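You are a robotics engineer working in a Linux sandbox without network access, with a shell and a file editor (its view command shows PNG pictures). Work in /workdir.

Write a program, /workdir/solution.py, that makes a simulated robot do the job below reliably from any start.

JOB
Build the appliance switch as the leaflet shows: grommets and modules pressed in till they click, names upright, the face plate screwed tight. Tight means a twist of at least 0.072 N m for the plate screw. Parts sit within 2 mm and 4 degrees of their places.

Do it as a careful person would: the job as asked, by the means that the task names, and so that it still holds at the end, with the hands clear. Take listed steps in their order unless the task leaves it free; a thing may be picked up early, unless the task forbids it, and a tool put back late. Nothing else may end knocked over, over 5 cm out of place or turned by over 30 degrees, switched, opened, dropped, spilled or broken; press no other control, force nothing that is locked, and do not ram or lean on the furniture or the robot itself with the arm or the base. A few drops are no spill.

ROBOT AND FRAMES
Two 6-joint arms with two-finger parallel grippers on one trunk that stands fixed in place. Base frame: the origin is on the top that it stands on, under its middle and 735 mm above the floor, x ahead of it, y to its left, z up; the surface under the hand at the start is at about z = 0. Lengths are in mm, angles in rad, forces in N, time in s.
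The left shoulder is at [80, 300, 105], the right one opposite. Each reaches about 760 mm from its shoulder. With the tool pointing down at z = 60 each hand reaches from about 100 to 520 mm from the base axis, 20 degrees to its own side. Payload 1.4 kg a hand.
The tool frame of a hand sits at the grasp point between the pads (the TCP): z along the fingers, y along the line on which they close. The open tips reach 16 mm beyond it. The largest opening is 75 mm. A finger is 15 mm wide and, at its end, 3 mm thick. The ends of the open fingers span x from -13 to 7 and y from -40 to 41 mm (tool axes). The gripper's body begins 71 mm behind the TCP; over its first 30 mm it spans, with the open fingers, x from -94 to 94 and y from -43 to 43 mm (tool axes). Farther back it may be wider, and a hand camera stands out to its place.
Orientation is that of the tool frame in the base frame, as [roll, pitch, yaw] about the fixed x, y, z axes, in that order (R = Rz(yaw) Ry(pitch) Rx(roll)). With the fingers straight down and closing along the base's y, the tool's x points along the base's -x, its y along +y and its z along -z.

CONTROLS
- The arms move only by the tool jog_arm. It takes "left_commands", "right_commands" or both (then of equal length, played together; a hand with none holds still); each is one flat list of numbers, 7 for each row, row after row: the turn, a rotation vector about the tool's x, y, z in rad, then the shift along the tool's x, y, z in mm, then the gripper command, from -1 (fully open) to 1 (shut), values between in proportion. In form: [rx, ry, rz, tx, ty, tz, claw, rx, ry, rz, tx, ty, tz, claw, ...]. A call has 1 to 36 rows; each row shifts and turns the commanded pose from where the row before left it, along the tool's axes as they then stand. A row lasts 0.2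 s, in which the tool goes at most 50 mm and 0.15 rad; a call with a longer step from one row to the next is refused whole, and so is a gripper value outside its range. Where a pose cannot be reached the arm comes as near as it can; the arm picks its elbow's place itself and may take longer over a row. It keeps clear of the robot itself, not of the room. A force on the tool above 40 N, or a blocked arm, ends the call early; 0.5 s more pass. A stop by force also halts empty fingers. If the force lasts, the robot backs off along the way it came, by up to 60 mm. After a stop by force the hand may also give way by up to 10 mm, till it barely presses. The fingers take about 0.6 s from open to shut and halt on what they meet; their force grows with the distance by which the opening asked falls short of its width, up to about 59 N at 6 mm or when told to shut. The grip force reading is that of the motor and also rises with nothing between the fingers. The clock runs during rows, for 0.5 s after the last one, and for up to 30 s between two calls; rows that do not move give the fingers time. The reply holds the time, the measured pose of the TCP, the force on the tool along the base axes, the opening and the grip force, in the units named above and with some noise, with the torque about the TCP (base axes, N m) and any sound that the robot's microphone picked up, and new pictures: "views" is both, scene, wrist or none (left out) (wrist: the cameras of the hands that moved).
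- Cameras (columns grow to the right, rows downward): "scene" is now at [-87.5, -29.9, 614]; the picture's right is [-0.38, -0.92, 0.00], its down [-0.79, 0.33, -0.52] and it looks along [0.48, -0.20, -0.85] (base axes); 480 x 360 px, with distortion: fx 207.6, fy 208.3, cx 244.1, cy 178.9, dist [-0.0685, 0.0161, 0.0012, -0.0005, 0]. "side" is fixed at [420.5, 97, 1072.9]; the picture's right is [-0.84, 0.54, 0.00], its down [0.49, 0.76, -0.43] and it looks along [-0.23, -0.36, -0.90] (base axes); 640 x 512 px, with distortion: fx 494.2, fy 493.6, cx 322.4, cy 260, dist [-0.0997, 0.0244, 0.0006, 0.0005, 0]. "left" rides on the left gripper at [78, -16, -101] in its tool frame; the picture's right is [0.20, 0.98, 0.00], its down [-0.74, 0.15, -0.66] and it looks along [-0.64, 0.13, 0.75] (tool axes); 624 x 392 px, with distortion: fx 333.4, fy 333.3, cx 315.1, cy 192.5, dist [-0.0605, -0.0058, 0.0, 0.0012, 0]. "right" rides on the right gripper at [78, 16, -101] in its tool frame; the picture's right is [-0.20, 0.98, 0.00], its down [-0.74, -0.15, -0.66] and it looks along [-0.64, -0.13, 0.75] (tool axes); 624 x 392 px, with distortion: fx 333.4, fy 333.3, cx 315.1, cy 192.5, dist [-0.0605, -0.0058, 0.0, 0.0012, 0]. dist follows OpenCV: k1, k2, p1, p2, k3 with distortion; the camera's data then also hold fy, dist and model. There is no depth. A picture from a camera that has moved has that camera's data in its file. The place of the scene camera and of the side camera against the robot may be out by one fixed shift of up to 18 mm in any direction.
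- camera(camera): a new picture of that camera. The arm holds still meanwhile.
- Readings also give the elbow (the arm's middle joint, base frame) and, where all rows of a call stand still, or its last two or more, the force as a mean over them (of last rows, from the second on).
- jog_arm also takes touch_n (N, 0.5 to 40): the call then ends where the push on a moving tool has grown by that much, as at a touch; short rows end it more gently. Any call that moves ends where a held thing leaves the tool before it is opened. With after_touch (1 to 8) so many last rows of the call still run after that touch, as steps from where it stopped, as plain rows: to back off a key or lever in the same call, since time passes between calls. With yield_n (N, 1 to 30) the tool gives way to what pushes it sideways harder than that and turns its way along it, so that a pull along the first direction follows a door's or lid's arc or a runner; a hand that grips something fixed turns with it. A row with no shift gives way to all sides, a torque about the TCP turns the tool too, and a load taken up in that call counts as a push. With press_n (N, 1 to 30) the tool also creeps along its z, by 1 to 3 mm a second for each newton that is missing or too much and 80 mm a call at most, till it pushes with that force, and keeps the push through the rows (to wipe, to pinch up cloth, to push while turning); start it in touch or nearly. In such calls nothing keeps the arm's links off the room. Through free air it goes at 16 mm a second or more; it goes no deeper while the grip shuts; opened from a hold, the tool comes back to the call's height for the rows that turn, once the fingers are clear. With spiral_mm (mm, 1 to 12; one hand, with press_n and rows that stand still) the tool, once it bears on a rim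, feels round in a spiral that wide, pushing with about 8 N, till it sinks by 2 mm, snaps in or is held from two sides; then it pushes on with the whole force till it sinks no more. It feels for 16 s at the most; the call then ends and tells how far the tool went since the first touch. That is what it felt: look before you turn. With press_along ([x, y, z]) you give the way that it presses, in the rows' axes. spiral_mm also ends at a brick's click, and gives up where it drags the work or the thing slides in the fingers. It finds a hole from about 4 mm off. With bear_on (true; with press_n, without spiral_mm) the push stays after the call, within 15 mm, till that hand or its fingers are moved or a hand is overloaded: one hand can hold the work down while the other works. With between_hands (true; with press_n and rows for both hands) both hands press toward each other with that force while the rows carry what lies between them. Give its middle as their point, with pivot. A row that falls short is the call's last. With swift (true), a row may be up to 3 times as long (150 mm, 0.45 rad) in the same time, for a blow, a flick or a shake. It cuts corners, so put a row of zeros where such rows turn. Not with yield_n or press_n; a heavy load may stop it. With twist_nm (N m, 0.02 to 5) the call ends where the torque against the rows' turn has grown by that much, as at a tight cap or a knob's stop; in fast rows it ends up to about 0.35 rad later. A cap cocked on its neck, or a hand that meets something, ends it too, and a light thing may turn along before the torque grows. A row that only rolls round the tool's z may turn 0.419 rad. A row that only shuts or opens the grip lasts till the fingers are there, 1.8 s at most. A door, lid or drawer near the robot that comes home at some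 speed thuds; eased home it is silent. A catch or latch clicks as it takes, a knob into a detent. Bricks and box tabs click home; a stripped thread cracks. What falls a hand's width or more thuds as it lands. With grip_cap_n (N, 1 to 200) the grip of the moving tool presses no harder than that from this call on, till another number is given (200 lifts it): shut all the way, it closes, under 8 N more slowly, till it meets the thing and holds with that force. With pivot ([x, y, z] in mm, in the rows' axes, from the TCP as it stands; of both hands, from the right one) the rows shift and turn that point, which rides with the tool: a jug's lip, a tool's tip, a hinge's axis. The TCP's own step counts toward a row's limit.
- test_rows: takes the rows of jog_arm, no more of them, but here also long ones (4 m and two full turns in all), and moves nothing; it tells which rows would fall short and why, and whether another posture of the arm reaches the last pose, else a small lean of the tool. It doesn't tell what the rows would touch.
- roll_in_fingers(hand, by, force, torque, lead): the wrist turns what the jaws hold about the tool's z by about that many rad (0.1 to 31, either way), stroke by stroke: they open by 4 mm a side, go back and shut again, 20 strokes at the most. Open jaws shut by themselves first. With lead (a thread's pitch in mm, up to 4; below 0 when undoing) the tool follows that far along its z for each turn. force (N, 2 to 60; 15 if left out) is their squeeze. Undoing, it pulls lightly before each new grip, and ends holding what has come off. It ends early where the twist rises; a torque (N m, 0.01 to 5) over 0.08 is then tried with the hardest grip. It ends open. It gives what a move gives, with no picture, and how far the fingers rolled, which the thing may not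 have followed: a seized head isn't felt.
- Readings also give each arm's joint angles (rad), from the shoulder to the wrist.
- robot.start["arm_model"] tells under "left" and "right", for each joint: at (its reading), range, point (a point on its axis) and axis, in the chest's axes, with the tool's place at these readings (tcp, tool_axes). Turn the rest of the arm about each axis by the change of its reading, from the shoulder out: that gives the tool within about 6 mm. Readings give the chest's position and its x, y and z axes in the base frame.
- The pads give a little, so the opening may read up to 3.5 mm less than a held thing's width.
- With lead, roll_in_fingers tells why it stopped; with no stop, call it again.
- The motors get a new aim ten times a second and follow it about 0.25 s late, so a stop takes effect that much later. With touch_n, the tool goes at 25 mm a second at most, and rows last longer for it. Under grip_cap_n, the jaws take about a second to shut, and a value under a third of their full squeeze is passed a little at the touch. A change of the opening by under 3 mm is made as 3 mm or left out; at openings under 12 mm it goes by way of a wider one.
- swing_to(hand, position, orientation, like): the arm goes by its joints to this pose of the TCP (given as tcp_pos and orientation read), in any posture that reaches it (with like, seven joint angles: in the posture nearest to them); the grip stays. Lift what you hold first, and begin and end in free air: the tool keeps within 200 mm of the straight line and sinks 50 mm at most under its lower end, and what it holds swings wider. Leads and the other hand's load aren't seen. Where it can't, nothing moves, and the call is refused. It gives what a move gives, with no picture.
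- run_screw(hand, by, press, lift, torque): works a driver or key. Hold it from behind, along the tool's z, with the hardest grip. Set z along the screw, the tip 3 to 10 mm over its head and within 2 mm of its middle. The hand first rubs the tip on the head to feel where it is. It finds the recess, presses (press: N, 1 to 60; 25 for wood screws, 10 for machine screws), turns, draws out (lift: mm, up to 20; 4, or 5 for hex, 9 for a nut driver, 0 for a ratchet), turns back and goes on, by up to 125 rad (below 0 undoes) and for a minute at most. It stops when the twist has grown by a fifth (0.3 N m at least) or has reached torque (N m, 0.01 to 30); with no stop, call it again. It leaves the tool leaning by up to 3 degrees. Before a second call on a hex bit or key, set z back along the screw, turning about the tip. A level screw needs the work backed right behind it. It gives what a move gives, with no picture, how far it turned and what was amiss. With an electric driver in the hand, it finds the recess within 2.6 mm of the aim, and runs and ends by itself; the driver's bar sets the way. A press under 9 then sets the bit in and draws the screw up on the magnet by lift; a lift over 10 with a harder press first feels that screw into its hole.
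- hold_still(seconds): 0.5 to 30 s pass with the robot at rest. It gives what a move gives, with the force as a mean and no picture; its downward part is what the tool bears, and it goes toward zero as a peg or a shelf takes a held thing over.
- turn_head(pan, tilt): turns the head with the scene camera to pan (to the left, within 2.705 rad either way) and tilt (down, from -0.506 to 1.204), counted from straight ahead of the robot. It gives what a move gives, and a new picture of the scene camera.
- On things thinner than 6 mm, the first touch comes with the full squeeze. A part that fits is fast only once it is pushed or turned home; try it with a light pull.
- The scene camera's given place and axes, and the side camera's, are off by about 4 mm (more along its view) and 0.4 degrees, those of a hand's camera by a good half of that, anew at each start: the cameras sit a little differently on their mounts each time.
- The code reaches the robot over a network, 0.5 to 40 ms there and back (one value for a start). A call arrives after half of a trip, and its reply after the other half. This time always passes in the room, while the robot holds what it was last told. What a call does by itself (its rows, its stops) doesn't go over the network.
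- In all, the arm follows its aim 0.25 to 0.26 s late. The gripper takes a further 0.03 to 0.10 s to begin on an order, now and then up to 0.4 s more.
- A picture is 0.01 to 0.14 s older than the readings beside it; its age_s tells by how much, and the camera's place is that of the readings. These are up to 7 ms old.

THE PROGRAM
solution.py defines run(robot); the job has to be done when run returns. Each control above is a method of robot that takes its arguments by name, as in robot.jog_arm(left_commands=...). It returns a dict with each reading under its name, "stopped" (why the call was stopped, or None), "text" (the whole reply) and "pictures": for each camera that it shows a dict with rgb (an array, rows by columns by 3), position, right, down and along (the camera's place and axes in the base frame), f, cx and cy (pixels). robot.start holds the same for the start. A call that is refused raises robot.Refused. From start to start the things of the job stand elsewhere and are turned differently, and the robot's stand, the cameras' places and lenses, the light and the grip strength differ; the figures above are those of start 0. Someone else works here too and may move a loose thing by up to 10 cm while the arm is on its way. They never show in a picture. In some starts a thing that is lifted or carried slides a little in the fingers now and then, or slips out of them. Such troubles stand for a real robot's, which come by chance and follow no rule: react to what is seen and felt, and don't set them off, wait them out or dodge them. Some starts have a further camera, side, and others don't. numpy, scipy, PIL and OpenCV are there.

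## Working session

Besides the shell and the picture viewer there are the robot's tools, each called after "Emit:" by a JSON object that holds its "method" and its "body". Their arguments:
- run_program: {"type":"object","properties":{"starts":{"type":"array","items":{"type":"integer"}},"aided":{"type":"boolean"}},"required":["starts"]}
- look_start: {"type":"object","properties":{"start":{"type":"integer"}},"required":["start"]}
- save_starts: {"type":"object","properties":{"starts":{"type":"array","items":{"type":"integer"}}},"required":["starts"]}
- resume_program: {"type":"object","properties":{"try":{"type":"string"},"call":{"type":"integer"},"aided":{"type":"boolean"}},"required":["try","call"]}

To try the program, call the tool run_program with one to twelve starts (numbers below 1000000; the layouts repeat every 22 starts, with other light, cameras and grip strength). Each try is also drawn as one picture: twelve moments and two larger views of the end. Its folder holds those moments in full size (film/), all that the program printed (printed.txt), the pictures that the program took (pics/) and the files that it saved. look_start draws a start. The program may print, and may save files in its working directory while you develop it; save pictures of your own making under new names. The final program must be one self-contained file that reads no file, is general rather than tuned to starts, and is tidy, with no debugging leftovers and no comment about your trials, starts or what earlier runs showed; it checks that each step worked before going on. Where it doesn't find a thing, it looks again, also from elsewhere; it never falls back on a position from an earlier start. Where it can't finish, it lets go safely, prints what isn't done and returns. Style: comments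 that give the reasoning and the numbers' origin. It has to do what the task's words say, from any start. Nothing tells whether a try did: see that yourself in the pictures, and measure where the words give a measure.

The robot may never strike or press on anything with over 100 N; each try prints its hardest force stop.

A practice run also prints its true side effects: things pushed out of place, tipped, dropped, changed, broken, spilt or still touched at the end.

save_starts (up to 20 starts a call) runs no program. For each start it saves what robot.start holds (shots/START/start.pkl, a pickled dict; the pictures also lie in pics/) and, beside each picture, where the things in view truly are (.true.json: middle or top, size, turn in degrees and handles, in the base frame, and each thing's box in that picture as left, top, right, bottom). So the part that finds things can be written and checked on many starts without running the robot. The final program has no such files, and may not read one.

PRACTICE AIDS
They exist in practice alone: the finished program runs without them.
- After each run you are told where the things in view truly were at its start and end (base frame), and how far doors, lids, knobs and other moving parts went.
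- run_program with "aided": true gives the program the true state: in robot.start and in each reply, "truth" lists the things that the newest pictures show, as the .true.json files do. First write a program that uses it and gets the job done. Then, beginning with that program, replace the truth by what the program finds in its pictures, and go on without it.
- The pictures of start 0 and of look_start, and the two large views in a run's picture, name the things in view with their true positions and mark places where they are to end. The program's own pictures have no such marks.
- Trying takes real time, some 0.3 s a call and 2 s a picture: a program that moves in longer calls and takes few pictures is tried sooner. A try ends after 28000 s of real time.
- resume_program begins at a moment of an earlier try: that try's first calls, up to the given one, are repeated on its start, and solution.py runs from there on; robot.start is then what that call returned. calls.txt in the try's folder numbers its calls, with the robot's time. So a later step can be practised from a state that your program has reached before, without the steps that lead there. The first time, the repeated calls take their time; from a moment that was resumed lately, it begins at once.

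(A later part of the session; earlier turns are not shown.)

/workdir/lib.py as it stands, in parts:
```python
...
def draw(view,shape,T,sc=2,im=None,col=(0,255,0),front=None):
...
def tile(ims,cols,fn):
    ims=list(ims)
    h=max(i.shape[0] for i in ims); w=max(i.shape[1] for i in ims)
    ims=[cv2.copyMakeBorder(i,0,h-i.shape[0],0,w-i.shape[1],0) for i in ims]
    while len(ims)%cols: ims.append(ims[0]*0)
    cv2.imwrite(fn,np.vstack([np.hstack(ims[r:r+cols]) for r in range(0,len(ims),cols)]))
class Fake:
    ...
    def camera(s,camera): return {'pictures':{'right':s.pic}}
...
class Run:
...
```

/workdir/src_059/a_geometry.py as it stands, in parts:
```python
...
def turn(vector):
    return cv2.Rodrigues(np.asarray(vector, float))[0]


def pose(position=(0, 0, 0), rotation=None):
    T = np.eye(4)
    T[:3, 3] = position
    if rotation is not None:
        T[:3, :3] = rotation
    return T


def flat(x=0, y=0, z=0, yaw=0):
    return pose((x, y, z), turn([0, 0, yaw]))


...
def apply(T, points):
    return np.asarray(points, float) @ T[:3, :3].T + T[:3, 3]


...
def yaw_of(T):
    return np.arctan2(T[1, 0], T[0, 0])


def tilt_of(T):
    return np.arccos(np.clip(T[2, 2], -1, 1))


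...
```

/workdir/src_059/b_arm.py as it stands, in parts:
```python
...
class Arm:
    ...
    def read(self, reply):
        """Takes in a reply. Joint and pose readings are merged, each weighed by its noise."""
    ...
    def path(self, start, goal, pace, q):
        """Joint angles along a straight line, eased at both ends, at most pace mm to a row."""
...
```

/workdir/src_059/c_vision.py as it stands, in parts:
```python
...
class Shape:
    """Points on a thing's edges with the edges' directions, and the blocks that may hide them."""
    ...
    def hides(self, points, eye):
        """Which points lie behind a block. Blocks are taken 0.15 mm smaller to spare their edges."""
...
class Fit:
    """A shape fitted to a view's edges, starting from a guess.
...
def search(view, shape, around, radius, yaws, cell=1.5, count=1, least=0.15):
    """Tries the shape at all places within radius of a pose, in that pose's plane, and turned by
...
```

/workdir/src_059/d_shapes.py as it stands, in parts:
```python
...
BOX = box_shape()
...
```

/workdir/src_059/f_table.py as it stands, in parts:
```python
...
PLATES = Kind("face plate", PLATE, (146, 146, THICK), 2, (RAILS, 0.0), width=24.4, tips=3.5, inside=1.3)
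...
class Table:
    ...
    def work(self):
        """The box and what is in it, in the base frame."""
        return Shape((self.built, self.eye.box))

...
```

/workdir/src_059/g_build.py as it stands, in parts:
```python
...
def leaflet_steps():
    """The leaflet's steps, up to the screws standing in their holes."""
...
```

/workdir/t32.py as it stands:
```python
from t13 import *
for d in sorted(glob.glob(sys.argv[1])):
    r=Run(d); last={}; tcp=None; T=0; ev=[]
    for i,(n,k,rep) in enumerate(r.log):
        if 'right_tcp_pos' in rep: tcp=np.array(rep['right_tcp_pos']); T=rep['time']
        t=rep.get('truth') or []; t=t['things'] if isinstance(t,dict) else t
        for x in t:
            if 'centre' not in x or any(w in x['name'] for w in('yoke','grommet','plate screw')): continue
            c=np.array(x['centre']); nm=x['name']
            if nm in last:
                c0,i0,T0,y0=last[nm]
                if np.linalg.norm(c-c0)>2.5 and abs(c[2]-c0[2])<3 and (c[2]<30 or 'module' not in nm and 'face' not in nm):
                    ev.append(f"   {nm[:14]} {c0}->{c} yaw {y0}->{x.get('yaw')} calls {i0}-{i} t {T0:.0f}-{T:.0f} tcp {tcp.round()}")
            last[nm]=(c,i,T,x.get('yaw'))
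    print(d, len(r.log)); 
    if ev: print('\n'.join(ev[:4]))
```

```bash
cd /workdir && cat src/c_vision.py src/e_eye.py; cat lib.py
```

```text
# ---------------------------------------------------------------------------------------------
# Seeing: shapes are lists of edge points, laid over a picture and fitted to its edges
# ---------------------------------------------------------------------------------------------

class Shape:
    """Points on a thing's edges with the edges' directions, and the blocks that may hide them."""

    def __init__(self, *parts):
        self.points, self.along, self.facing = (np.zeros((0, 3)) for _ in range(3))
        self.blocks = []                            # (pose, half size)
        for shape, T in parts:
            self.add(apply(T, shape.points), shape.along @ T[:3, :3].T, shape.facing @ T[:3, :3].T)
            self.blocks += [(T @ B, half) for B, half in shape.blocks]

    def add(self, points, along, facing=(0, 0, 0)):
        self.points = np.vstack([self.points, points])
        self.along = np.vstack([self.along, np.broadcast_to(along, points.shape)])
        self.facing = np.vstack([self.facing, np.broadcast_to(facing, points.shape)])

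    def line(self, a, b, count, trim=1.5, facing=(0, 0, 0)):
        """The ends are left out: corners are rounded and blurred."""
        a, b = np.array(a, float), np.array(b, float)
        length = np.linalg.norm(b - a)
        way, piece = (b - a) / length, (length - 2 * trim) / count
        self.add(a + np.outer(trim + (np.arange(count) + 0.5) * piece, way), way * piece, facing)

    def rectangle(self, x, y, z, half_x, half_y, spacing):
        corners = [(x + a * half_x, y + b * half_y, z) for a, b in ((-1, -1), (1, -1), (1, 1), (-1, 1))]
        for a, b, half in zip(corners, corners[1:] + corners[:1], (half_x, half_y) * 2):
            self.line(a, b, max(2, round(2 * half / spacing)))

    def circle(self, x, y, z, radius, count, front_only=False):
        angle = np.arange(count) * 2 * np.pi / count
        out = np.c_[np.cos(angle), np.sin(angle), np.zeros(count)]
        self.add(np.array([x, y, z]) + radius * out, np.cross([0, 0, 0.3 * radius], out), out * front_only)

    def block(self, xs, ys, zs):
        spans = np.array([xs, ys, zs], float)
        self.blocks.append((pose(spans.mean(1)), abs(spans[:, 1] - spans[:, 0]) / 2))

    def hides(self, points, eye):
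        """Which points lie behind a block. Blocks are taken 0.15 mm smaller to spare their edges."""
        hidden = np.zeros(len(points), bool)
        for B, half in self.blocks:
            back = inverse(B)
            start = apply(back, points)
            ray = apply(back, eye) - start + 1e-9
            a, b = (0.15 - half - start) / ray, (half - 0.15 - start) / ray
            hidden |= np.maximum(np.minimum(a, b).max(1), 0) < np.minimum(np.maximum(a, b).min(1), 1)
        return hidden

    def seen_from(self, eye):
        return ~self.hides(self.points, eye) & (((eye - self.points) * self.facing).sum(1) >= 0)


class View:
    """A picture, the camera's pose, and what stands in front of the things."""

    def __init__(self, picture, camera):
        self.image = picture["rgb"].astype(np.float32) / 255
        self.focal = np.array([picture["f"], picture.get("fy", picture["f"])])
        self.centre = np.array([picture["cx"], picture["cy"]])
        self.lens = np.array(picture.get("dist", np.zeros(5)), float)
        self.camera = camera
        self.free = np.ones(self.image.shape[:2], np.uint8)

    def pixels(self, points):
        """Where points given in the camera's frame show (OpenCV's lens model)."""
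        xy = points[..., :2] / np.maximum(points[..., 2:], 1.0)
        x, y = xy[..., :1], xy[..., 1:]
        r2 = np.minimum(x * x + y * y, 2.5)         # the model folds back far outside the picture
        k1, k2, p1, p2, k3 = self.lens
        skew = np.concatenate([2 * p1 * x * y + p2 * (r2 + 2 * x * x),
                               p1 * (r2 + 2 * y * y) + 2 * p2 * x * y], -1)
        return (xy * (1 + r2 * (k1 + r2 * (k2 + r2 * k3))) + skew) * self.focal + self.centre

    def project(self, points):
        return self.pixels(apply(inverse(self.camera), points))

    def cover(self, points, margin=3):
        """Marks the outline of these points, grown by margin pixels, as not to be used."""
        hull = cv2.convexHull(np.clip(self.project(points), -3000, 3000).round().astype(np.int32))
        cv2.fillConvexPoly(self.free, hull, 0)
        cv2.polylines(self.free, [hull], True, 0, 2 * margin)

    def show_brass(self):
        """Redraws the picture with brass light and all that is grey dark, the fingers included.
        The ratio of yellow to blue is free of the shades and highlights that hide brass's outline."""
        logs = np.log(cv2.GaussianBlur(self.image, (0, 0), 0.6) + 0.02)
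        yellow = cv2.morphologyEx(logs[..., :2].mean(2) - logs[..., 2], cv2.MORPH_CLOSE, np.ones((5, 5), np.uint8))
        self.image = np.dstack([np.clip(yellow - np.percentile(yellow, 25), 0, 0.4) + 0.3] * 3).astype(np.float32)
        self.free[:] = 1

    def is_free(self, pixels, border=3):
        u, v = np.moveaxis(np.clip(pixels, -1, 9999).round().astype(int), -1, 0)
        rows, columns = self.free.shape
        inside = (u >= border) & (u < columns - border) & (v >= border) & (v < rows - border)
        return inside & (self.free[v * inside, u * inside] > 0)

    def sample(self, pixels):
        grid = pixels.reshape(len(pixels), -1, 2).astype(np.float32)
        values = cv2.remap(self.image, grid, None, cv2.INTER_CUBIC, borderMode=cv2.BORDER_REPLICATE)
        return values.reshape(*pixels.shape[:-1], 3)

    def colours(self, points):
        """The colours at those of the points that show."""
        pixels = self.project(points)
        return self.sample(pixels)[self.is_free(pixels)]

    def visible(self, shape, T, front=None):
        """The numbers of the shape's points that show, with the shape at T."""
        eye, points = self.camera[:3, 3], apply(T, shape.points)
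        shown = self.is_free(self.project(points)) & shape.seen_from(apply(inverse(T), eye))
        if front is not None:
            shown &= ~front.hides(points, eye)
        return np.nonzero(shown)[0]

    def edges(self, points, along, reach):
        """For each edge point: the normal, the nearest clear edge within reach pixels along that
        normal, and that edge's contrast."""
        pixels = self.project(points)
        tangent = self.project(points + along / 2) - self.project(points - along / 2)
        normal = tangent[:, ::-1] * [1, -1] / (np.linalg.norm(tangent, axis=1, keepdims=True) + 1e-9)
        steps = np.arange(-reach - 1.5, reach + 1.51, 0.5)
        profile = self.sample(pixels[:, None, None] + normal[:, None, None] * steps[:, None, None]
                              + tangent[:, None, None] * np.linspace(-0.4, 0.4, 5)[:, None]).mean(2)
        slope = np.linalg.norm(profile[:, 2:] - profile[:, :-2], axis=2)
        peak = (slope[:, 1:-1] > slope[:, :-2]) & (slope[:, 1:-1] >= slope[:, 2:])
        contrast = peak * slope[:, 1:-1] / (np.linalg.norm(profile[:, 2:-2], axis=2) + 0.1)
        steps = steps[2:-2]
        best = (np.minimum(contrast, 0.2) * np.exp(-0.5 * (steps / (0.6 * reach)) ** 2)).argmax(1)
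        each = np.arange(len(points))
        a, b, c = (slope[each, best + k] for k in range(3))
        shift = steps[best] + 0.25 * (a - c) / np.minimum(a - 2 * b + c, -1e-6)   # parabola's top
        return normal, pixels + normal * np.clip(shift, -reach, reach)[:, None], contrast[each, best]


class Fit:
    """A shape fitted to a view's edges, starting from a guess.

    spread holds the guess's standard deviations (three shifts, three turns, the shape's axes).
    The result: pose; known, the inverse covariance that the edges alone give; shown, the share of
    the shape's edge points that are in view; match, the share of those that lie on an edge.
    """

    def __init__(self, view, shape, guess, spread, reaches=(6, 4, 3, 2), front=None):
        self.pose, self.known, self.match = guess, np.zeros((6, 6)), 0.0
        prior = np.diag(1 / np.square(spread))
        nudges = np.array([0.01] * 3 + [1e-4] * 3)
        for reach in reaches:
            shown = view.visible(shape, self.pose, front)
            eye = apply(inverse(self.pose), view.camera[:3, 3])
            self.shown = len(shown) / max(1, shape.seen_from(eye).sum())
            if len(shown) < 6:
                self.match = 0.0
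                return
            points = shape.points[shown]
            normal, found, contrast = view.edges(apply(self.pose, points),
                                                 shape.along[shown] @ self.pose[:3, :3].T, reach)

            def misses(T):
                return ((view.project(apply(T, points)) - found) * normal).sum(1)

            for _ in range(3):
                miss = misses(self.pose)
                J = np.transpose([misses(self.pose @ from_step(step)) - miss
                                  for step in np.diag(nudges)]) / nudges
                # An edge is good to about 0.4 px; faint and far-off ones count for less.
                weight = np.clip((contrast - 0.015) / 0.08, 0, 1) / (1 + (miss / (0.2 * reach)) ** 2) / 0.4 ** 2
                self.known = J.T @ (J * weight[:, None])
                pull = J.T @ (weight * miss) + prior @ to_step(inverse(guess) @ self.pose)
                self.pose = self.pose @ from_step(-np.linalg.solve(self.known + prior, pull))
            self.match = np.mean((abs(misses(self.pose)) < 0.9) & (contrast > 0.025))


def search(view, shape, around, radius, yaws, cell=1.5, count=1, least=0.15):
    """Tries the shape at all places within radius of a pose, in that pose's plane, and turned by
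    all yaws. Gives the best places' (score, pose), where 1 is an edge under every point.

    The picture is redrawn as seen from above for each height at which the shape has level edges.
    Edge directions are kept as complex numbers of twice their angle, so that dark-to-light and
    light-to-dark agree and crossing edges count against a place.
    """
    level = abs(shape.along[:, 2]) < 0.3 * np.linalg.norm(shape.along, axis=1)
    points, along = shape.points[level], shape.along[level]
    heights = np.round(points[:, 2] / cell) * cell
    rim, half = int(np.linalg.norm(points[:, :2], axis=1).max() / cell) + 1, int(radius / cell)
    steps, size = np.arange(-half - rim, half + rim + 1) * cell, 2 * half + 1
    fields = {}
    for height in set(heights):
        pixels = view.project(apply(around, np.stack(np.broadcast_arrays(steps[:, None], steps, height), -1)))
        top = cv2.GaussianBlur(np.sqrt(np.maximum(view.sample(pixels), 0)), (0, 0), 0.7)
        slope = (cv2.Sobel(top, -1, 0, 1) + 1j * cv2.Sobel(top, -1, 1, 0)).astype(np.complex64)
        field = (slope ** 2).sum(2) / ((abs(slope) ** 2).sum(2) + 0.15 ** 2) * view.is_free(pixels)
        fields[height] = ndimage.gaussian_filter(field, 0.6)
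    eye = apply(inverse(around), view.camera[:3, 3])
    scores = np.zeros((len(yaws), size, size), np.float32)
    for score, yaw in zip(scores, yaws):
        seen = shape.seen_from(apply(flat(yaw=-yaw), eye))[level]
        cells = np.round(apply(flat(yaw=yaw), points[seen])[:, :2] / cell).astype(int) + rim
        phases = -np.exp(-2j * (np.arctan2(along[seen, 1], along[seen, 0]) + yaw)) / seen.sum()
        for (i, j), height, phase in zip(cells, heights[seen], phases.astype(np.complex64)):
            score += (fields[height][i:i + size, j:j + size] * phase).real
    best = scores.max(0)
    peaks = np.argwhere((best == ndimage.maximum_filter(best, int(16 / cell) | 1)) & (best > least))
    return [(best[i, j], around @ flat((i - half) * cell, (j - half) * cell, 0, yaws[scores[:, i, j].argmax()]))
            for i, j in sorted(peaks, key=lambda peak: -best[tuple(peak)])[:count]]


# ---------------------------------------------------------------------------------------------
# The hand camera, and the calibration of camera and joints against the box
# ---------------------------------------------------------------------------------------------

# The camera's place on the tool, and its right, down and forward axes, from the robot's data.
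MOUNT = pose((78, 16, -101), Rotation.from_matrix(np.transpose(
    [(-0.20, 0.98, 0.00), (-0.74, -0.15, -0.66), (-0.64, -0.13, 0.75)])).as_matrix())
CLEAR = 0.86        # the share of edge points that must fit to calibrate by; right fits have about 0.95


class Eye:
    """Takes pictures and knows where they truly were taken from.

    The hand's true pose differs from the reading mainly by a fixed offset in each joint. These
    offsets, the camera's seat and the box's place are solved together from pictures of the
    fingers (which give the seat) and of the box (which stands level on the table).
    """

    def __init__(self, arm):
        self.arm, self.mount, self.box = arm, MOUNT, None
        self.sightings = []         # (joint readings or None, fitted pose in the camera, weights)

    def picture(self):
        reply = self.arm.robot.camera(camera=self.arm.side)
        self.arm.heard += str(reply.get("heard", ""))
        return reply["pictures"][self.arm.side]

    def look(self):
        view = View(self.picture(), self.arm.tool @ self.mount)
        view.q = self.arm.q
        for hull in hand_hulls(self.arm.opening):
            view.cover(apply(self.arm.tool, hull))
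        return view

    def note(self, view, fit, q, floor):
        """Keeps a fit for the calibration; floor is what no fit can beat (play in the joints)."""
        covariance = np.linalg.inv(fit.known + 1e-6 * np.eye(6))
        seen = inverse(view.camera) @ fit.pose
        lever = np.array([to_step(inverse(seen) @ from_step(step) @ seen) for step in np.diag(floor)])
        weights = np.linalg.cholesky(np.linalg.inv(covariance + lever.T @ lever)).T
        self.sightings.append((q, seen, weights))

    def calibrate(self):
        arm = self.arm
        self.note_fingers()
        arm.ask(0)                                  # shut fingers hide least
        self.seek_box()
        # From three sides and at several heights and leans, so that every joint takes new angles.
        # The places that show most of the box come first, while the least is known.
        for place in 2 * ((-100, -60, 200, 0.2, 0.2), (-140, 30, 145, -0.3), (-40, -40, 140, -1.5),
                          (40, 0, 125, -1.6), (0, 40, 140, 1.5), (-70, 60, 125, 1.2), (0, -20, 110, -1.57)):
            arm.travel(self.box @ hand_at(*place))
            self.sight_box(self.look())
            if sum(q is not None for q, _, _ in self.sightings) == 8:
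                return
        raise Failed("the box does not show well enough to calibrate by")

    def sight_box(self, view):
        """Fits the box, whose many parallel edges are easily confused: it tries out how the hand
        may be turned against its reading until nearly every edge fits."""
        turns = itertools.product((0, -0.04, 0.04), (0, -0.04, 0.04), (0, -0.04, 0.04, -0.08, 0.08))
        wrist, fits = self.arm.tool @ pose((-44, 0, -168)), []
        for turned in sorted(turns, key=np.linalg.norm):
            guess = wrist @ pose(rotation=turn(turned)) @ inverse(wrist) @ self.box
            fits.append(Fit(view, BOX, guess, [8] * 3 + [0.05] * 3, (12, 8, 6, 4, 3, 2)))
            if fits[-1].match > 0.95:
                break
        fit = max(fits, key=lambda fit: fit.match)
        if fit.match < CLEAR:
            fit = find_box(view, self.box)
        if fit:
            if apart(fit.pose, self.box) > 35:      # it has been moved: the earlier pictures are void
                self.box, self.sightings = None, [seen for seen in self.sightings if seen[0] is None]
            self.note_box(view, fit)

    def seek_box(self):
        """Looks for the box from one place after another, first straight ahead of the arm."""
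        for bearing, reach in itertools.product((0, -0.4, 0.4, -0.8, 0.8), (270, 190)):
            self.arm.travel(hand_at(*(self.arm.axis + reach * heading(bearing)), 150, bearing), 130)
            view = self.look()
            fit = find_box(view, flat(*(self.arm.axis + (reach + 10) * heading(bearing))))
            if fit:
                return self.note_box(view, fit)
        raise Failed("the box is not to be found")

    def find_box_again(self, shape):
        """For a box that has been moved, with all that is in it by now."""
        for place in ((-110, 0, 150, 0), (-40, -60, 150, -1.4), (-40, 60, 150, 1.4)):
            self.arm.travel(self.arm.drawn_in(self.box @ hand_at(*place), self.arm.ring), 130)
            view = self.look()
            fit = max((Fit(view, shape, T, [5] * 3 + [0.02] * 3, (10, 8, 6, 4, 3, 2)) for T in
                       [self.box] + box_places(view, shape, self.box)), key=lambda fit: fit.match)
            if fit.match > 0.68 and fit.shown > 0.3:
                self.box = flat(*fit.pose[:2, 3], 0, yaw_of(fit.pose))
                return
        raise Failed("the box is not to be found")

    def note_fingers(self):
        """Takes the camera's seat from the open fingers, before another background if need be."""
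        arm = self.arm
        for bearing in (-0.9, -0.5, 0.3, None):
            view, edges = View(self.picture(), self.mount), finger_edges(arm.opening, self.mount[:3, 3])
            fit = max((Fit(view, edges, pose(shift), [3] * 3 + [0.005] * 3)
                       for shift in itertools.product((-4, 0, 4), repeat=3)), key=lambda fit: fit.match)
            if fit.match > CLEAR:
                self.note(view, Fit(view, edges, fit.pose, [3] * 3 + [0.005] * 3), None, [0.1] * 3 + [1e-3] * 3)
                return self.solve()
            if bearing is not None:
                arm.travel(hand_at(*(arm.axis + 220 * heading(bearing)), 150, bearing), 130)
        raise Failed("the fingers do not show well enough to calibrate by")

    def note_box(self, view, fit):
        self.box = fit.pose if self.box is None else self.box
        self.note(view, fit, view.q, [0.4] * 3 + [2.5e-3] * 3)
        self.solve()

    def solve(self):
        box = np.eye(4) if self.box is None else self.box
        # Joints are out by up to some degrees, the wrist's most; the camera's seat by 3 mm and a
        # third of a degree. An offset of the first joint does no harm, as it turns all alike.
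        spread = np.array([0.002, 0.02, 0.02, 0.04, 0.03, 0.05] + [3] * 3 + [0.006] * 3)

        def misses(x):
            mount, out = MOUNT @ from_step(x[6:12]), [x[:12] / spread]
            for q, seen, weights in self.sightings:
                thing = np.eye(4) if q is None else (
                    inverse(self.arm.chain.forward(q + x[:6])[0]) @ flat(x[12], x[13], 0, x[14]))
                out.append(weights @ to_step(inverse(seen) @ inverse(mount) @ thing))
            return np.concatenate(out)

        x = np.r_[self.arm.offsets, to_step(inverse(MOUNT) @ self.mount), box[:2, 3], yaw_of(box)]
        x = optimize.least_squares(misses, x, x_scale=np.r_[spread, 5, 5, 0.02],
                                   loss="soft_l1", f_scale=2.0, max_nfev=15).x
        self.arm.offsets, self.mount = x[:6], MOUNT @ from_step(x[6:12])
        if self.box is not None:
            self.box = flat(x[12], x[13], 0, x[14])


def box_places(view, shape, box):
    """Where a box may be that has been pushed by up to 10 cm and turned a little."""
    return [T for _, T in search(view, shape, box, 110, np.arange(-0.6, 0.61, 0.04), 3, 3, 0)]


def find_box(view, around):
    """Finds the empty box with a camera that may still be tilted by some degrees from its reading."""
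    camera, fits = view.camera, []
    for pitch, roll in itertools.product(np.radians([-4, 0, 4]), repeat=2):
        view.camera = pose(camera[:3, 3], turn([roll, pitch, 0]) @ camera[:3, :3])
        for _, T in search(view, BOX, around, 130, np.radians(np.arange(-45, 45, 3)), cell=4, least=0):
            # The box is nearly square; its top is the side with the red stripe.
            T = max((T @ flat(yaw=k * np.pi / 2) for k in range(4)), key=lambda T: redness(view, T))
            fit = Fit(view, BOX, T, [20] * 3 + [0.1] * 3, (14, 10, 8, 6, 4, 3, 2))
            fit.pose = camera @ inverse(view.camera) @ fit.pose
            fits.append(fit)
    view.camera = camera
    fits = [fit for fit in fits if fit.match > CLEAR and fit.shown > 0.4 and redness(view, fit.pose) > 0.5]
    return max(fits, key=lambda fit: fit.match, default=None)


def redness(view, box):
    """The share of the stripe's places in view that are red."""
    points = np.array([(94, y, 20) for y in range(-96, 97, 4)], float)
    points = points[~BOX.hides(points, apply(inverse(box), view.camera[:3, 3]))]
    colours = view.colours(apply(box, points)) if len(points) else np.zeros((0, 3))
    red = colours[:, 0] - colours[:, 1] > 2 * abs(colours[:, 1] - colours[:, 2]) + 0.06
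    return red.sum() / max(len(colours), 4)
import glob as _g
for _f in sorted(_g.glob('/workdir/src/[a-z]_*.py')): exec(compile(open(_f).read(),_f,'exec'))
import pickle,time,json
np.set_printoptions(suppress=True,precision=2,linewidth=200)
def draw(view,shape,T,sc=2,im=None,col=(0,255,0),front=None):
    if im is None:
        im=(view.image[:,:,::-1]*255).astype(np.uint8).copy(); im[view.free==0]=im[view.free==0]//2+np.array([60,0,0],np.uint8)
        im=cv2.resize(im,None,fx=sc,fy=sc,interpolation=cv2.INTER_CUBIC)
    if shape is None: return im
    i=view.visible(shape,T,front)
    a=view.project(apply(T,shape.points[i]+shape.along[i]*.3));b=view.project(apply(T,shape.points[i]-shape.along[i]*.3))
    for p,q in zip(a,b): cv2.line(im,tuple((((p+.5)*sc-.5)*16).astype(int)),tuple((((q+.5)*sc-.5)*16).astype(int)),col,1,cv2.LINE_AA,4)
    return im
def tile(ims,cols,fn):
    ims=list(ims)
    h=max(i.shape[0] for i in ims); w=max(i.shape[1] for i in ims)
    ims=[cv2.copyMakeBorder(i,0,h-i.shape[0],0,w-i.shape[1],0) for i in ims]
    while len(ims)%cols: ims.append(ims[0]*0)
    cv2.imwrite(fn,np.vstack([np.hstack(ims[r:r+cols]) for r in range(0,len(ims),cols)]))
class Fake:
    def __init__(s,start): s.start=start; s.pic=start['pictures']['right']
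    def camera(s,camera): return {'pictures':{'right':s.pic}}
import glob,os
from geo import loadpic
class Run:
    def __init__(s,d):
        s.d=d if '/' in d else sorted(glob.glob(f'/workdir/runs/{d}*'))[-1]; s.__dict__.update(pickle.load(open(s.d+'/log.pkl','rb')))
    def file(s,n):
        v=s.views[n]; fs=[f for f in sorted(glob.glob(f"{s.d}/pics/*_{v['side']}.png"),key=lambda f:int(os.path.basename(f).split('_')[0])) ]
        return fs[v['k']-1+len(fs)-max(w['k'] for w in s.views if w['side']==v['side'])]
    def view(s,n):
        d=s.views[n]; v=View(loadpic(s.file(n)),d['camera']); v.q=d['q']; v.tool=d['tool']; v.opening=d['opening']; v.box=d['box']
        for h in hand_hulls(d['opening']): v.cover(apply(d['tool'],h))
        return v
def bundle(obs,mk,d,free,rounds=(3,2,2,1.5)):
    """obs: list of [view, guess, spread, front]; mk(d)->Shape"""
    d=dict(d); Ts=[o[1] for o in obs]
    for reach in rounds:
        sh=mk(d); ms=[]
        for o,T in zip(obs,Ts):
            i=o[0].visible(sh,T,o[3]); ms.append((i,*o[0].edges(apply(T,sh.points[i]),sh.along[i]@T[:3,:3].T,reach)))
        for it in range(3):
            sh=mk(d); shs=[mk({**d,k:d[k]+.01}) for k in free]; nf=len(free); N=nf+6*len(obs); A=1e-3*np.eye(N); b=np.zeros(N); rs=[]
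            for k,(o,T,(i,n,m,c)) in enumerate(zip(obs,Ts,ms)):
                f=lambda T,P:((o[0].project(apply(T,P[i]))-m)*n).sum(1)
                r=f(T,sh.points); J=np.zeros((len(r),nf+6)); ix=np.r_[:nf,nf+6*k:nf+6*k+6]
                for a,s2 in enumerate(shs): J[:,a]=(f(T,s2.points)-r)/.01
                for a,e in enumerate([.01]*3+[1e-4]*3): J[:,nf+a]=(f(T@from_step(np.eye(6)[a]*e),sh.points)-r)/e
                w=np.clip((c-.015)/.08,0,1)/(1+(r/(.2*reach))**2)/.16; A[np.ix_(ix,ix)]+=J.T@(J*w[:,None]); b[ix]+=J.T@(w*r); rs.append((i,r))
                p=1/np.square(o[2]); A[ix[nf:],ix[nf:]]+=p; b[ix[nf:]]+=p*to_step(inverse(o[1])@T)
            x=-np.linalg.solve(A,b)
            for a,k in enumerate(free): d[k]+=x[a]
            Ts=[T@from_step(x[nf+6*k:nf+6*k+6]) for k,T in enumerate(Ts)]
    print({k:round(float(d[k]),2) for k in free},'median miss',np.median(abs(np.concatenate([r for i,r in rs]))).round(2))
    return d,Ts
def sheet(obs,Ts,sh,fn,sc,size,cols,n):
    ims=[]
    for o,T in list(zip(obs,Ts))[::max(1,len(obs)//n)][:n]:
        im=draw(o[0],sh,T,sc,front=o[3]); c=o[0].project(apply(T,sh.points)).mean(0)*sc; ims.append(cv2.getRectSubPix(im,size,(round(c[0]),round(c[1]))))
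    tile(ims,cols,fn)
def s6(d): return (np.asarray(d)*[1,1,1,1e3,1e3,1e3]).round(1)
```

```bash
cd /workdir && python3 - <<'E'
import glob,re,collections,os
C=collections.Counter(); n=0
for d in sorted(glob.glob('runs/0[2-5]*')):
    f=d+'/printed.txt'
    if not os.path.exists(f): continue
    t=open(f).read()
    if 'built' not in t and 'Stopped' not in t: continue
    n+=1
    ev=[l.split(':')[0] for l in t.splitlines() if 'left the tool' in l or 'left the fingers' in l]
    st=[l[:90] for l in t.splitlines() if l.startswith('Stopped')]
    if ev or st: print(d[5:],ev,st)
print(n)
E
```

```text
024_start11 [] ['Stopped: tap module: given up. Not done: tap module, hood module, hob module, oven module,']
024_start12 [] ['Stopped: hood module: given up. Not done: hood module, hob module, oven module, wine modul']
024_start14 [] ['Stopped: tap module: given up. Not done: tap module, hood module, hob module, oven module,']
024_start15 [] ['Stopped: dishes module: given up. Not done: dishes module, freezer module, fridge module, ']
024_start16 [] ['Stopped: tap module: given up. Not done: tap module, hood module, hob module, oven module,']
024_start17 [] ['Stopped: left grommet: given up. Not done: left grommet, right grommet, top yoke, bottom y']
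024_start18 [] ['Stopped: tap module: given up. Not done: tap module, hood module, hob module, oven module,']
028_start33 [] ['Stopped: row 1 steps farther than a row can; nothing moved. Not done: hood module, hob mod']
028_start34 [] ['Stopped: row 1 steps farther than a row can; nothing moved. Not done: left screw, right sc']
028_start36 [] ['Stopped: bottom yoke: given up. Not done: bottom yoke, tap module, hood module, hob module']
028_start37 [] ['Stopped: the box does not show well enough to calibrate by. Not done: finding the things, ']
028_start38 [] ['Stopped: row 1 steps farther than a row can; nothing moved. Not done: left screw, right sc']
028_start39 [] ['Stopped: the box does not show well enough to calibrate by. Not done: finding the things, ']
028_start40 [] ['Stopped: left screw: given up. Not done: tightening the left screw, tightening the right s']
028_start42 ['face plate'] ['Stopped: row 1 steps farther than a row can; nothing moved. Not done: left screw, right sc']
028_start43 [] ['Stopped: row 1 steps farther than a row can; nothing moved. Not done: left screw, right sc']
028_start46 [] ['Stopped: row 1 steps farther than a row can; nothing moved. Not done: left screw, right sc']
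028_start47 [] ['Stopped: fridge module: given up. Not done: fridge module, face plate, left screw, right s']
030_start48 ['face plate', 'right screw'] ['Stopped: right screw: given up. Not done: tightening the right screw.']
030_start50 ['face plate'] []
030_start59 [] ['Stopped: left screw: given up. Not done: tightening the left screw, tightening the right s']
033_start66 [] ['Stopped: the twist was not reached at the bottom yoke and the face plate. Not done: tighte']
033_start71 [] ['Stopped: bottom yoke: given up. Not done: bottom yoke, face plate, tightening.']
034_start73 ['face plate'] []
034_start76 [] ['Stopped: left screw: given up. Not done: left screw, right screw, tightening.']
034_start80 [] ['Stopped: tap module: given up. Not done: tap module, hood module, hob module, oven module,']
034_start81 ['face plate'] []
034_start82 ['left screw'] ['Stopped: the twist was not reached at the left screw. Not done: tightening.']
037_start84 [] ['Stopped: the twist was not reached at the right screw. Not done: tightening.']
037_start93 ['face plate'] []
038_start94 ['right screw'] []
039_start97 ['face plate', 'face plate'] []
044_start114 [] ['Stopped: the twist was not reached at the right screw. Not done: tightening.']
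045_start110 ['face plate'] []
045_start118 [] ['Stopped: right screw: given up. Not done: right screw, tightening.']
045_start123 ['hob module'] ['Stopped: hob module: given up. Not done: hob module, oven module, wine module, dishes modu']
046_start110 ['top yoke'] ['Stopped: the twist was not reached at the right screw. Not done: tightening.']
046_start114 ['face plate'] []
046_start117 [] ['Stopped: hood module: given up. Not done: hood module, hob module, oven module, wine modul']
046_start118 [] ['Stopped: right screw: given up. Not done: right screw, tightening.']
050_start118 [] ['Stopped: right screw: given up. Not done: right screw, tightening.']
052_start138 ['bottom yoke'] []
052_start139 ['top yoke'] []
053_start117 ['face plate'] []
053_start128 ['bottom yoke'] []
053_start135 ['face plate'] []
053_start138 ['bottom yoke'] []
059_start143 ['face plate'] ['Stopped: face plate: given up. Not done: face plate, left screw, right screw, tightening.']
059_start147 [] ['Stopped: tap module: given up. Not done: tap module, hood module, hob module, oven module,']
059_start149 ['face plate', 'face plate'] []
163
```

```bash
cd /workdir && python3 t32.py 'runs/0[345]*' 2>&1 | cut -c1-200 | tail -90
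```

```text
runs/030_start48 880
runs/030_start49 996
runs/030_start50 1012
runs/030_start51 1052
runs/030_start52 945
runs/030_start53 1019
   wine cooler sw [ 278. -462.   17.]->[ 369. -436.   17.] yaw -85.0->-78.0 calls 83-84 t 162-168 tcp [ 384. -495.   75.]
   switch back bo [ 354. -294.   31.]->[ 355. -298.   31.] yaw -90.0->-89.0 calls 948-949 t 1868-1882 tcp [ 354. -359.   84.]
runs/030_start54 942
runs/030_start55 940
   dishwasher swi [ 220. -517.   17.]->[ 217. -519.   19.] yaw -80.0->-80.0 calls 392-393 t 595-596 tcp [ 218. -517.   41.]
runs/030_start58 1037
runs/030_start59 670
   hood switch mo [ 277. -665.   17.]->[ 279. -665.   19.] yaw -88.0->-87.0 calls 221-222 t 339-340 tcp [ 277. -677.   47.]
runs/030_start63 881
runs/030_start64 1067
runs/031_start59 112
Traceback (most recent call last):
  File "/workdir/t32.py", line 3, in <module>
    r=Run(d); last={}; tcp=None; T=0; ev=[]
  File "/workdir/lib.py", line 27, in __init__
    s.d=d if '/' in d else sorted(glob.glob(f'/workdir/runs/{d}*'))[-1]; s.__dict__.update(pickle.load(open(s.d+'/log.pkl','rb')))
                                                                                                       ~~~~^^^^^^^^^^^^^^^^^^^^^
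FileNotFoundError: [Errno 2] No such file or directory: 'runs/032_start21/log.pkl'
```

```bash
cd /workdir && cat > t114.py <<'E'
from t13 import *
r=Run('runs/059_start143'); 
S=pickle.loads(pickle.load(open(r.d+'/states.pkl','rb'))['face plate'])
built=BOX
for s in leaflet_steps()[:12]: built=Shape((built,np.eye(4)),(s.kind.shape,s.seat))
last=flat(362,-280,88,np.pi); kind=PLATES; ims=[]
tilts = [tilt for tilt in itertools.product(np.arange(-5, 6) * 0.16, repeat=2) if np.hypot(*tilt) < 0.82]
for n in (143,144,145):
    view=r.view(n); t0=time.time(); guesses=[]
    for tilt, height in itertools.product(tilts, range(4, 85, 10)):
        around = pose((*last[:2, 3], height), turn([*tilt, 0])) @ flat(yaw=yaw_of(last))
        guesses += search(view, kind.shape, around, 110, np.arange(-0.6, 0.61, 0.08), 4)
    fits = [Fit(view, kind.shape, T, [6, 6, 8, 0.1, 0.1, 0.1], (10, 8, 6, 4, 3, 2), Shape((built,view.box))) for _, T in sorted(guesses, key=lambda guess: -guess[0])[:30]]
    fits.sort(key=lambda f:-f.match)
    print(n,round(time.time()-t0),[(round(f.match,2),round(f.shown,2),f.pose[:3,3].round(),round(np.degrees(tilt_of(f.pose)))) for f in fits[:4]])
    ims.append(draw(view,kind.shape,fits[0].pose,1))
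tile(ims,2,'v/a.png')
E
python3 t114.py; cat ex12.py | head -30
```

```text
143 31 [(np.float64(0.8), np.float64(0.17), array([ 362., -308.,   33.]), 15), (np.float64(0.76), np.float64(0.14), array([ 368., -317.,   27.]), 2), (np.float64(0.67), np.float64(0.05), array([ 379., -330.,    9.]), 17), (np.float64(0.63), np.float64(0.28), array([ 363., -310.,   45.]), 5)]
144 31 [(np.float64(0.91), np.float64(0.09), array([ 315., -354.,   -9.]), 9), (np.float64(0.91), np.float64(0.09), array([ 315., -354.,  -10.]), 10), (np.float64(0.88), np.float64(0.11), array([ 317., -332.,    1.]), 5), (np.float64(0.82), np.float64(0.17), array([ 297., -328.,  -13.]), 44)]
145 30 [(np.float64(1.0), np.float64(0.13), array([ 366., -293.,   34.]), 3), (np.float64(1.0), np.float64(0.13), array([ 366., -293.,   33.]), 4), (np.float64(1.0), np.float64(0.13), array([ 366., -293.,   33.]), 4), (np.float64(1.0), np.float64(0.14), array([ 366., -293.,   38.]), 1)]

def run(robot):
    arm=Arm(robot,'right'); arm.anchor(); arm.ask(16)
    Z=[]; _s=arm.send
    def send(a,**k):
        z=arm.tool[2,3]; _s(a,**k)
        if len(a)==2 and arm.tool[2,3]<z-0.5: Z[-1].append(round(arm.tool[2,3]-100,1)); H.append(z-100)
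    arm.send=send
    for y in(-235,-355):
        def over(yaw,h): return hand_at(355,y,100+h,yaw)
        arm.travel(over(0,20),120); ok=0; Z.clear(); H=[]
        for k in range(18):
            arm.anchor()
            arm.move(at_height(arm.tool,109),over(1.5,9),over(1.3,7),over(1.3,4.1))
            Z.append([]); ok+=arm.land(100.2,101.1)
            arm.move(over(-1.3,0.7),learn=False)
        A=np.concatenate(Z)
        print(ok,'trials',len(A),'first %.1f sd %.1f'%(np.mean([z[0] for z in Z]),np.std([z[0] for z in Z])),'later %.1f sd %.2f'%(np.mean(sum([z[1:] for z in Z],[])),np.std(sum([z[1:] for z in Z],[]))),'lowest',np.sort(A)[:6].tolist(),'from %.1f sd %.1f'%(np.mean(H),np.std(H)))
```

View /workdir/v/a.png

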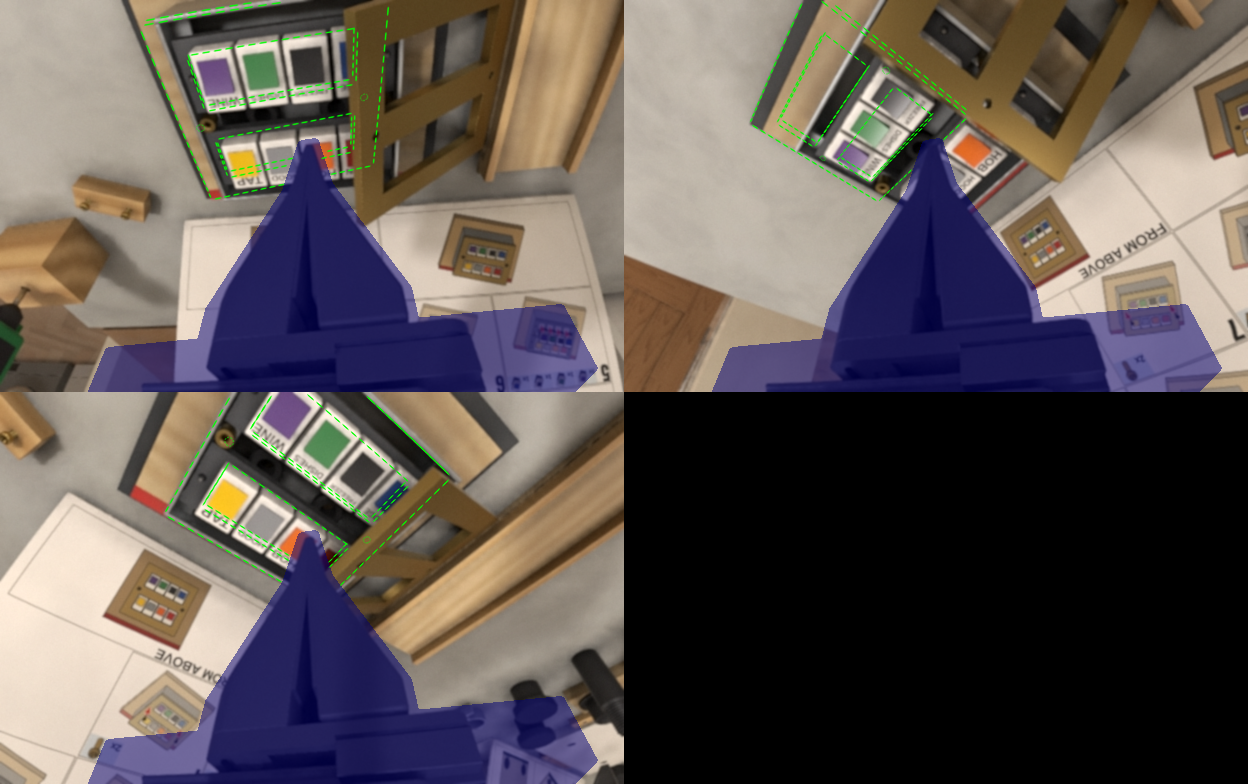

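```bash
cd /workdir && cat > t114.py <<'E'
from t13 import *
r=Run('runs/059_start143'); 
built=BOX
for s in leaflet_steps()[:12]: built=Shape((built,np.eye(4)),(s.kind.shape,s.seat))
last=flat(362,-280,88,np.pi); kind=PLATES; ims=[]
tilts = [tilt for tilt in itertools.product(np.arange(-5, 6) * 0.16, repeat=2) if np.hypot(*tilt) < 0.82]
for n in (143,144,145):
    view=r.view(n); t0=time.time(); guesses=[]; work=Shape((built,view.box))
    for tilt, height in itertools.product(tilts, range(4, 85, 10)):
        around = pose((*last[:2, 3], height), turn([*tilt, 0])) @ flat(yaw=yaw_of(last))
        guesses += search(view, kind.shape, around, 110, np.arange(-0.6, 0.61, 0.08), 4)
    t1=time.time()
    guesses=[(s,T) for s,T in sorted(guesses, key=lambda guess: -guess[0]) if apply(T,kind.shape.points)[:,2].min()>-10 and work.hides(apply(T,kind.shape.points),view.camera[:3,3]).mean()<0.2]
    print(len(guesses),[(round(float(s),2),T[:3,3].round().tolist(),round(np.degrees(tilt_of(T)))) for s,T in guesses[:6]])
    fits = [Fit(view, kind.shape, T, [6, 6, 8, 0.1, 0.1, 0.1], (10, 8, 6, 4, 3, 2), work) for _, T in guesses[:30]]
    fits=[(k,f) for k,f in enumerate(fits) if f.shown>0.4]
    fits.sort(key=lambda f:-f[1].match)
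    print(n,round(t1-t0),round(time.time()-t1),[(k,round(float(f.match),2),round(float(f.shown),2),f.pose[:3,3].round().tolist(),round(np.degrees(tilt_of(f.pose)))) for k,f in fits[:6]])
    ims.append(draw(view,kind.shape,fits[0][1].pose,1))
tile(ims,2,'v/a.png')
E
python3 t114.py
```

```text
111 [(0.44, [355.0, -315.0, 66.0], 20), (0.43, [359.0, -318.0, 61.0], 20), (0.42, [354.0, -308.0, 68.0], 13), (0.41, [362.0, -310.0, 64.0], 18), (0.4, [358.0, -308.0, 64.0], 0), (0.39, [358.0, -312.0, 63.0], 9)]
143 25 3 [(22, 0.64, 0.84, [360.0, -200.0, 48.0], 33), (16, 0.44, 0.78, [350.0, -313.0, 72.0], 19), (10, 0.42, 0.71, [354.0, -310.0, 66.0], 18), (18, 0.4, 0.7, [355.0, -302.0, 65.0], 4), (14, 0.39, 0.73, [348.0, -310.0, 69.0], 30), (4, 0.39, 0.51, [360.0, -309.0, 56.0], 9)]
118 [(0.4, [355.0, -306.0, 74.0], 20), (0.39, [358.0, -312.0, 68.0], 13), (0.39, [359.0, -311.0, 68.0], 20), (0.36, [342.0, -303.0, 76.0], 18), (0.35, [356.0, -310.0, 72.0], 26), (0.34, [297.0, -320.0, 53.0], 18)]
144 25 2 [(23, 0.94, 0.55, [366.0, -202.0, 43.0], 36), (19, 0.52, 0.45, [361.0, -320.0, 49.0], 1), (15, 0.45, 0.56, [359.0, -300.0, 68.0], 20), (16, 0.45, 0.6, [361.0, -311.0, 53.0], 16), (3, 0.43, 0.8, [343.0, -302.0, 79.0], 18), (21, 0.43, 0.41, [361.0, -304.0, 54.0], 6)]
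139 [(0.44, [350.0, -308.0, 79.0], 28), (0.44, [358.0, -304.0, 67.0], 13), (0.44, [354.0, -310.0, 74.0], 18), (0.44, [359.0, -311.0, 68.0], 20), (0.43, [362.0, -308.0, 64.0], 9), (0.43, [354.0, -312.0, 71.0], 18)]
145 23 3 [(16, 0.58, 0.47, [362.0, -292.0, 53.0], 2), (1, 0.52, 0.51, [363.0, -308.0, 56.0], 21), (4, 0.52, 0.51, [364.0, -308.0, 55.0], 21), (12, 0.48, 0.49, [363.0, -308.0, 56.0], 20), (19, 0.45, 0.74, [356.0, -307.0, 76.0], 4), (8, 0.45, 0.58, [361.0, -308.0, 60.0], 17)]
```

View /workdir/v/a.png

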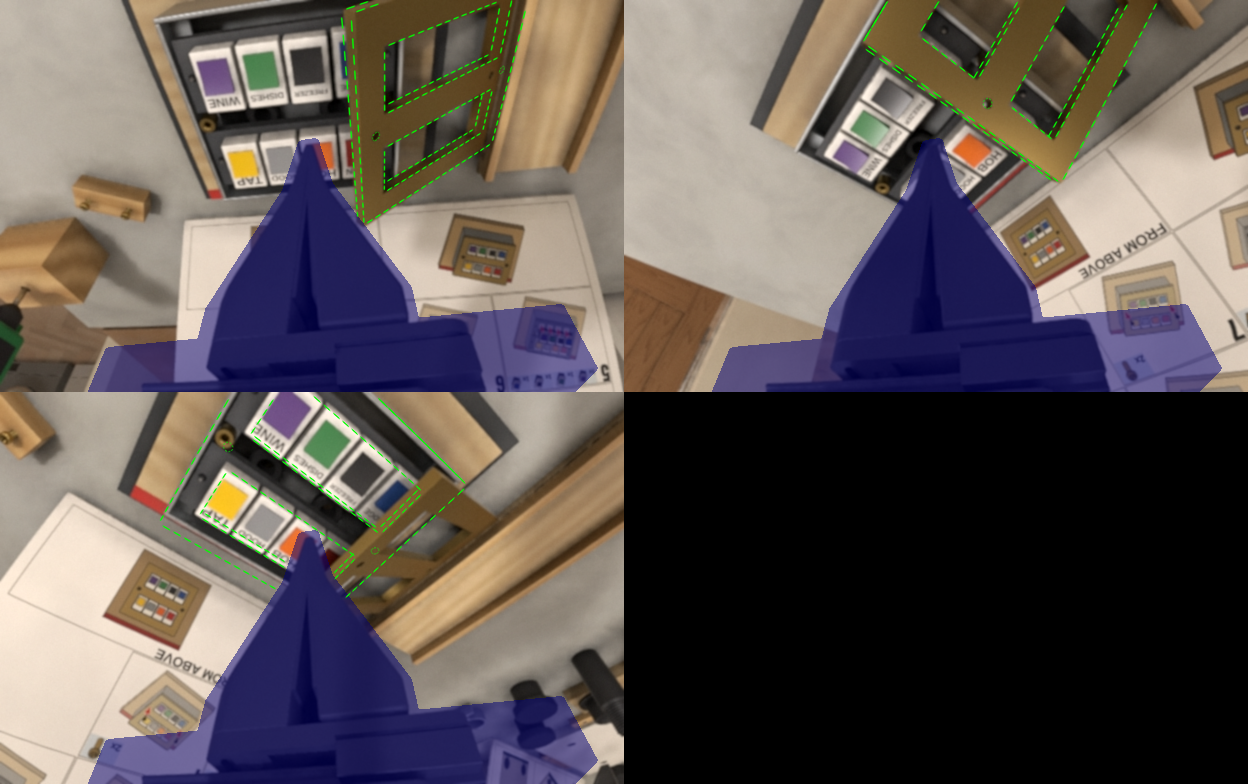

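```bash
cd /workdir && grep -H "find_fallen" runs/*/notes.txt | awk -F: '!s[$1]++' | cut -c6-250; echo; grep -H -B3 -A12 "left the tool" runs/045_start123/notes.txt | cut -c28-220 | head -40; grep -h "truly" /dev/null; ls runs/045_start123
```

```text
033_start66/notes.txt:[46 v16 79s]   find_fallen last [ 356. -206.   99.] -> (array([ 355., -202.,   51.]), -180, 22) [([147.0, -56.0, 22.0], -100.0, 0), ([356.0, -201.0, 54.0], -90.0, 22)]
033_start67/notes.txt:[48 v17 86s]   find_fallen last [ 379. -228.   97.] -> (array([ 379., -204.,   50.]), 179, 21) [([234.0, -94.0, 22.0], -91.0, 0), ([375.0, -197.0, 54.0], -90.0, 21)]
033_start68/notes.txt:[110 v37 155s]   find_fallen last [423. -76.  53.] -> (array([421., -76.,  21.]), 176, 1) [([433.0, -81.0, 22.0], -94.0, 0)]
033_start69/notes.txt:[43 v16 77s]   find_fallen last [ 335. -192.  104.] -> (array([ 333., -190.,   48.]), -180, 19) [([350.0, -190.0, 52.0], -90.0, 20), ([269.0, -62.0, 22.0], -93.0, 0)]
033_start70/notes.txt:[43 v16 74s]   find_fallen last [ 348. -235.   98.] -> (array([ 348., -235.,   62.]), 180, 35) [([157.0, -119.0, 22.0], -82.0, 0), ([363.0, -237.0, 64.0], -93.0, 35)]
033_start71/notes.txt:[45 v16 77s]   find_fallen last [ 328. -157.   96.] -> (array([ 326., -162.,   27.]), 175, 5) [([165.0, -57.0, 22.0], -98.0, 0), ([328.0, -157.0, 30.0], -94.0, 5)]
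034_start81/notes.txt:[471 v128 677s]   find_fallen last [ 347. -287.   89.] -> (array([ 347., -250.,   65.]), -178, 10) [([356.0, -247.0, 68.0], -89.0, 10)]
039_start97/notes.txt:[605 v172 973s]   find_fallen last [ 313. -123.   91.] -> (array([ 336., -104.,   21.]), -175, 1) [([335.0, -111.0, 22.0], -85.0, 0)]
046_start110/notes.txt:[126 v41 215s]   find_fallen last [225. -67.  52.] -> (array([224., -67.,  20.]), 170, 1) [([147.0, -56.0, 22.0], -100.0, 0), ([225.0, -66.0, 22.0], -100.0, 0)]
053_start117/notes.txt:[592 v146 997s]   find_fallen last [ 362. -285.   90.] -> (array([ 365., -253.,   71.]), 178, 3) [([361.0, -254.0, 75.0], -92.0, 3)]
053_start128/notes.txt:[173 v51 263s]   find_fallen last [ 227. -103.   97.] -> (array([210., -93.,  21.]), -176, 1) [([190.0, -95.0, 22.0], -86.0, 0), ([387.0, -295.0, 52.0], -90.0, 0)]
053_start138/notes.txt:[156 v48 244s]   find_fallen last [166. -61.  51.] -> (array([166., -60.,  21.]), 177, 1) [([170.0, -63.0, 22.0], -93.0, 0), ([387.0, -295.0, 52.0], -90.0, 0)]
059_start143/notes.txt:[546 v145 910s]   find_fallen last [ 362. -280.   88.] -> None [([362.0, -198.0, 46.0], -90.0, 36)]

-[288 v80 457s]   confirm module 0.94/1.0 [-0.2  0.2  0.8 -7.5  3.8  4.6] [0.79 0.36 0.07]
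-[290 v81 458s]   confirm module 0.91/1.0 [-0.2 -0.4 -0.3 -4.5  1.  -0.2] [0.84 0.38 0.07]
-[291 v81 460s]   shut_on 37.00 51.90 held [ 1.5 -0.  37.7] off -0.49
:[292 v81 462s]   !! send stopped in row 4 (right hand): the held thing left the tool; the commanded pose is now the measured one
-[295 v81 465s]   sits False 0.94/1.0 [-0.2  0.2  0.8 -7.5  3.8  4.6]
-[332 v99 528s]   !! pick no module is to be found
-[333 v99 529s]   sits False 0.50/1.0 [-3.1 -1.4  2.4  6.   0.5  0.9]
-[370 v117 597s]   !! pick no module is to be found
-[371 v117 598s]   sits False 0.58/1.0 [-2.5 -2.3  2.1 -0.4 -7.6 -2.3]
-[408 v135 666s]   !! pick no module is to be found
-[409 v135 668s]   sits False 0.59/1.0 [-0.   1.5 -0.2 -1.5  3.2 24.6]
-[446 v153 736s]   !! pick no module is to be found
-[447 v153 737s]   sits False 0.56/1.0 [ -3.   -0.7   2.8   1.2  -5.9 -27.3]
-[484 v171 806s]   !! pick no module is to be found
-[485 v171 807s]   sits False 0.55/1.0 [-0.6  0.3  0.9  0.6 -2.5 19. ]
-[522 v189 875s]   !! pick no module is to be found
calls.txt
film
film.png
log.pkl
notes.txt
pics
printed.txt
solution.py
states.pkl
```

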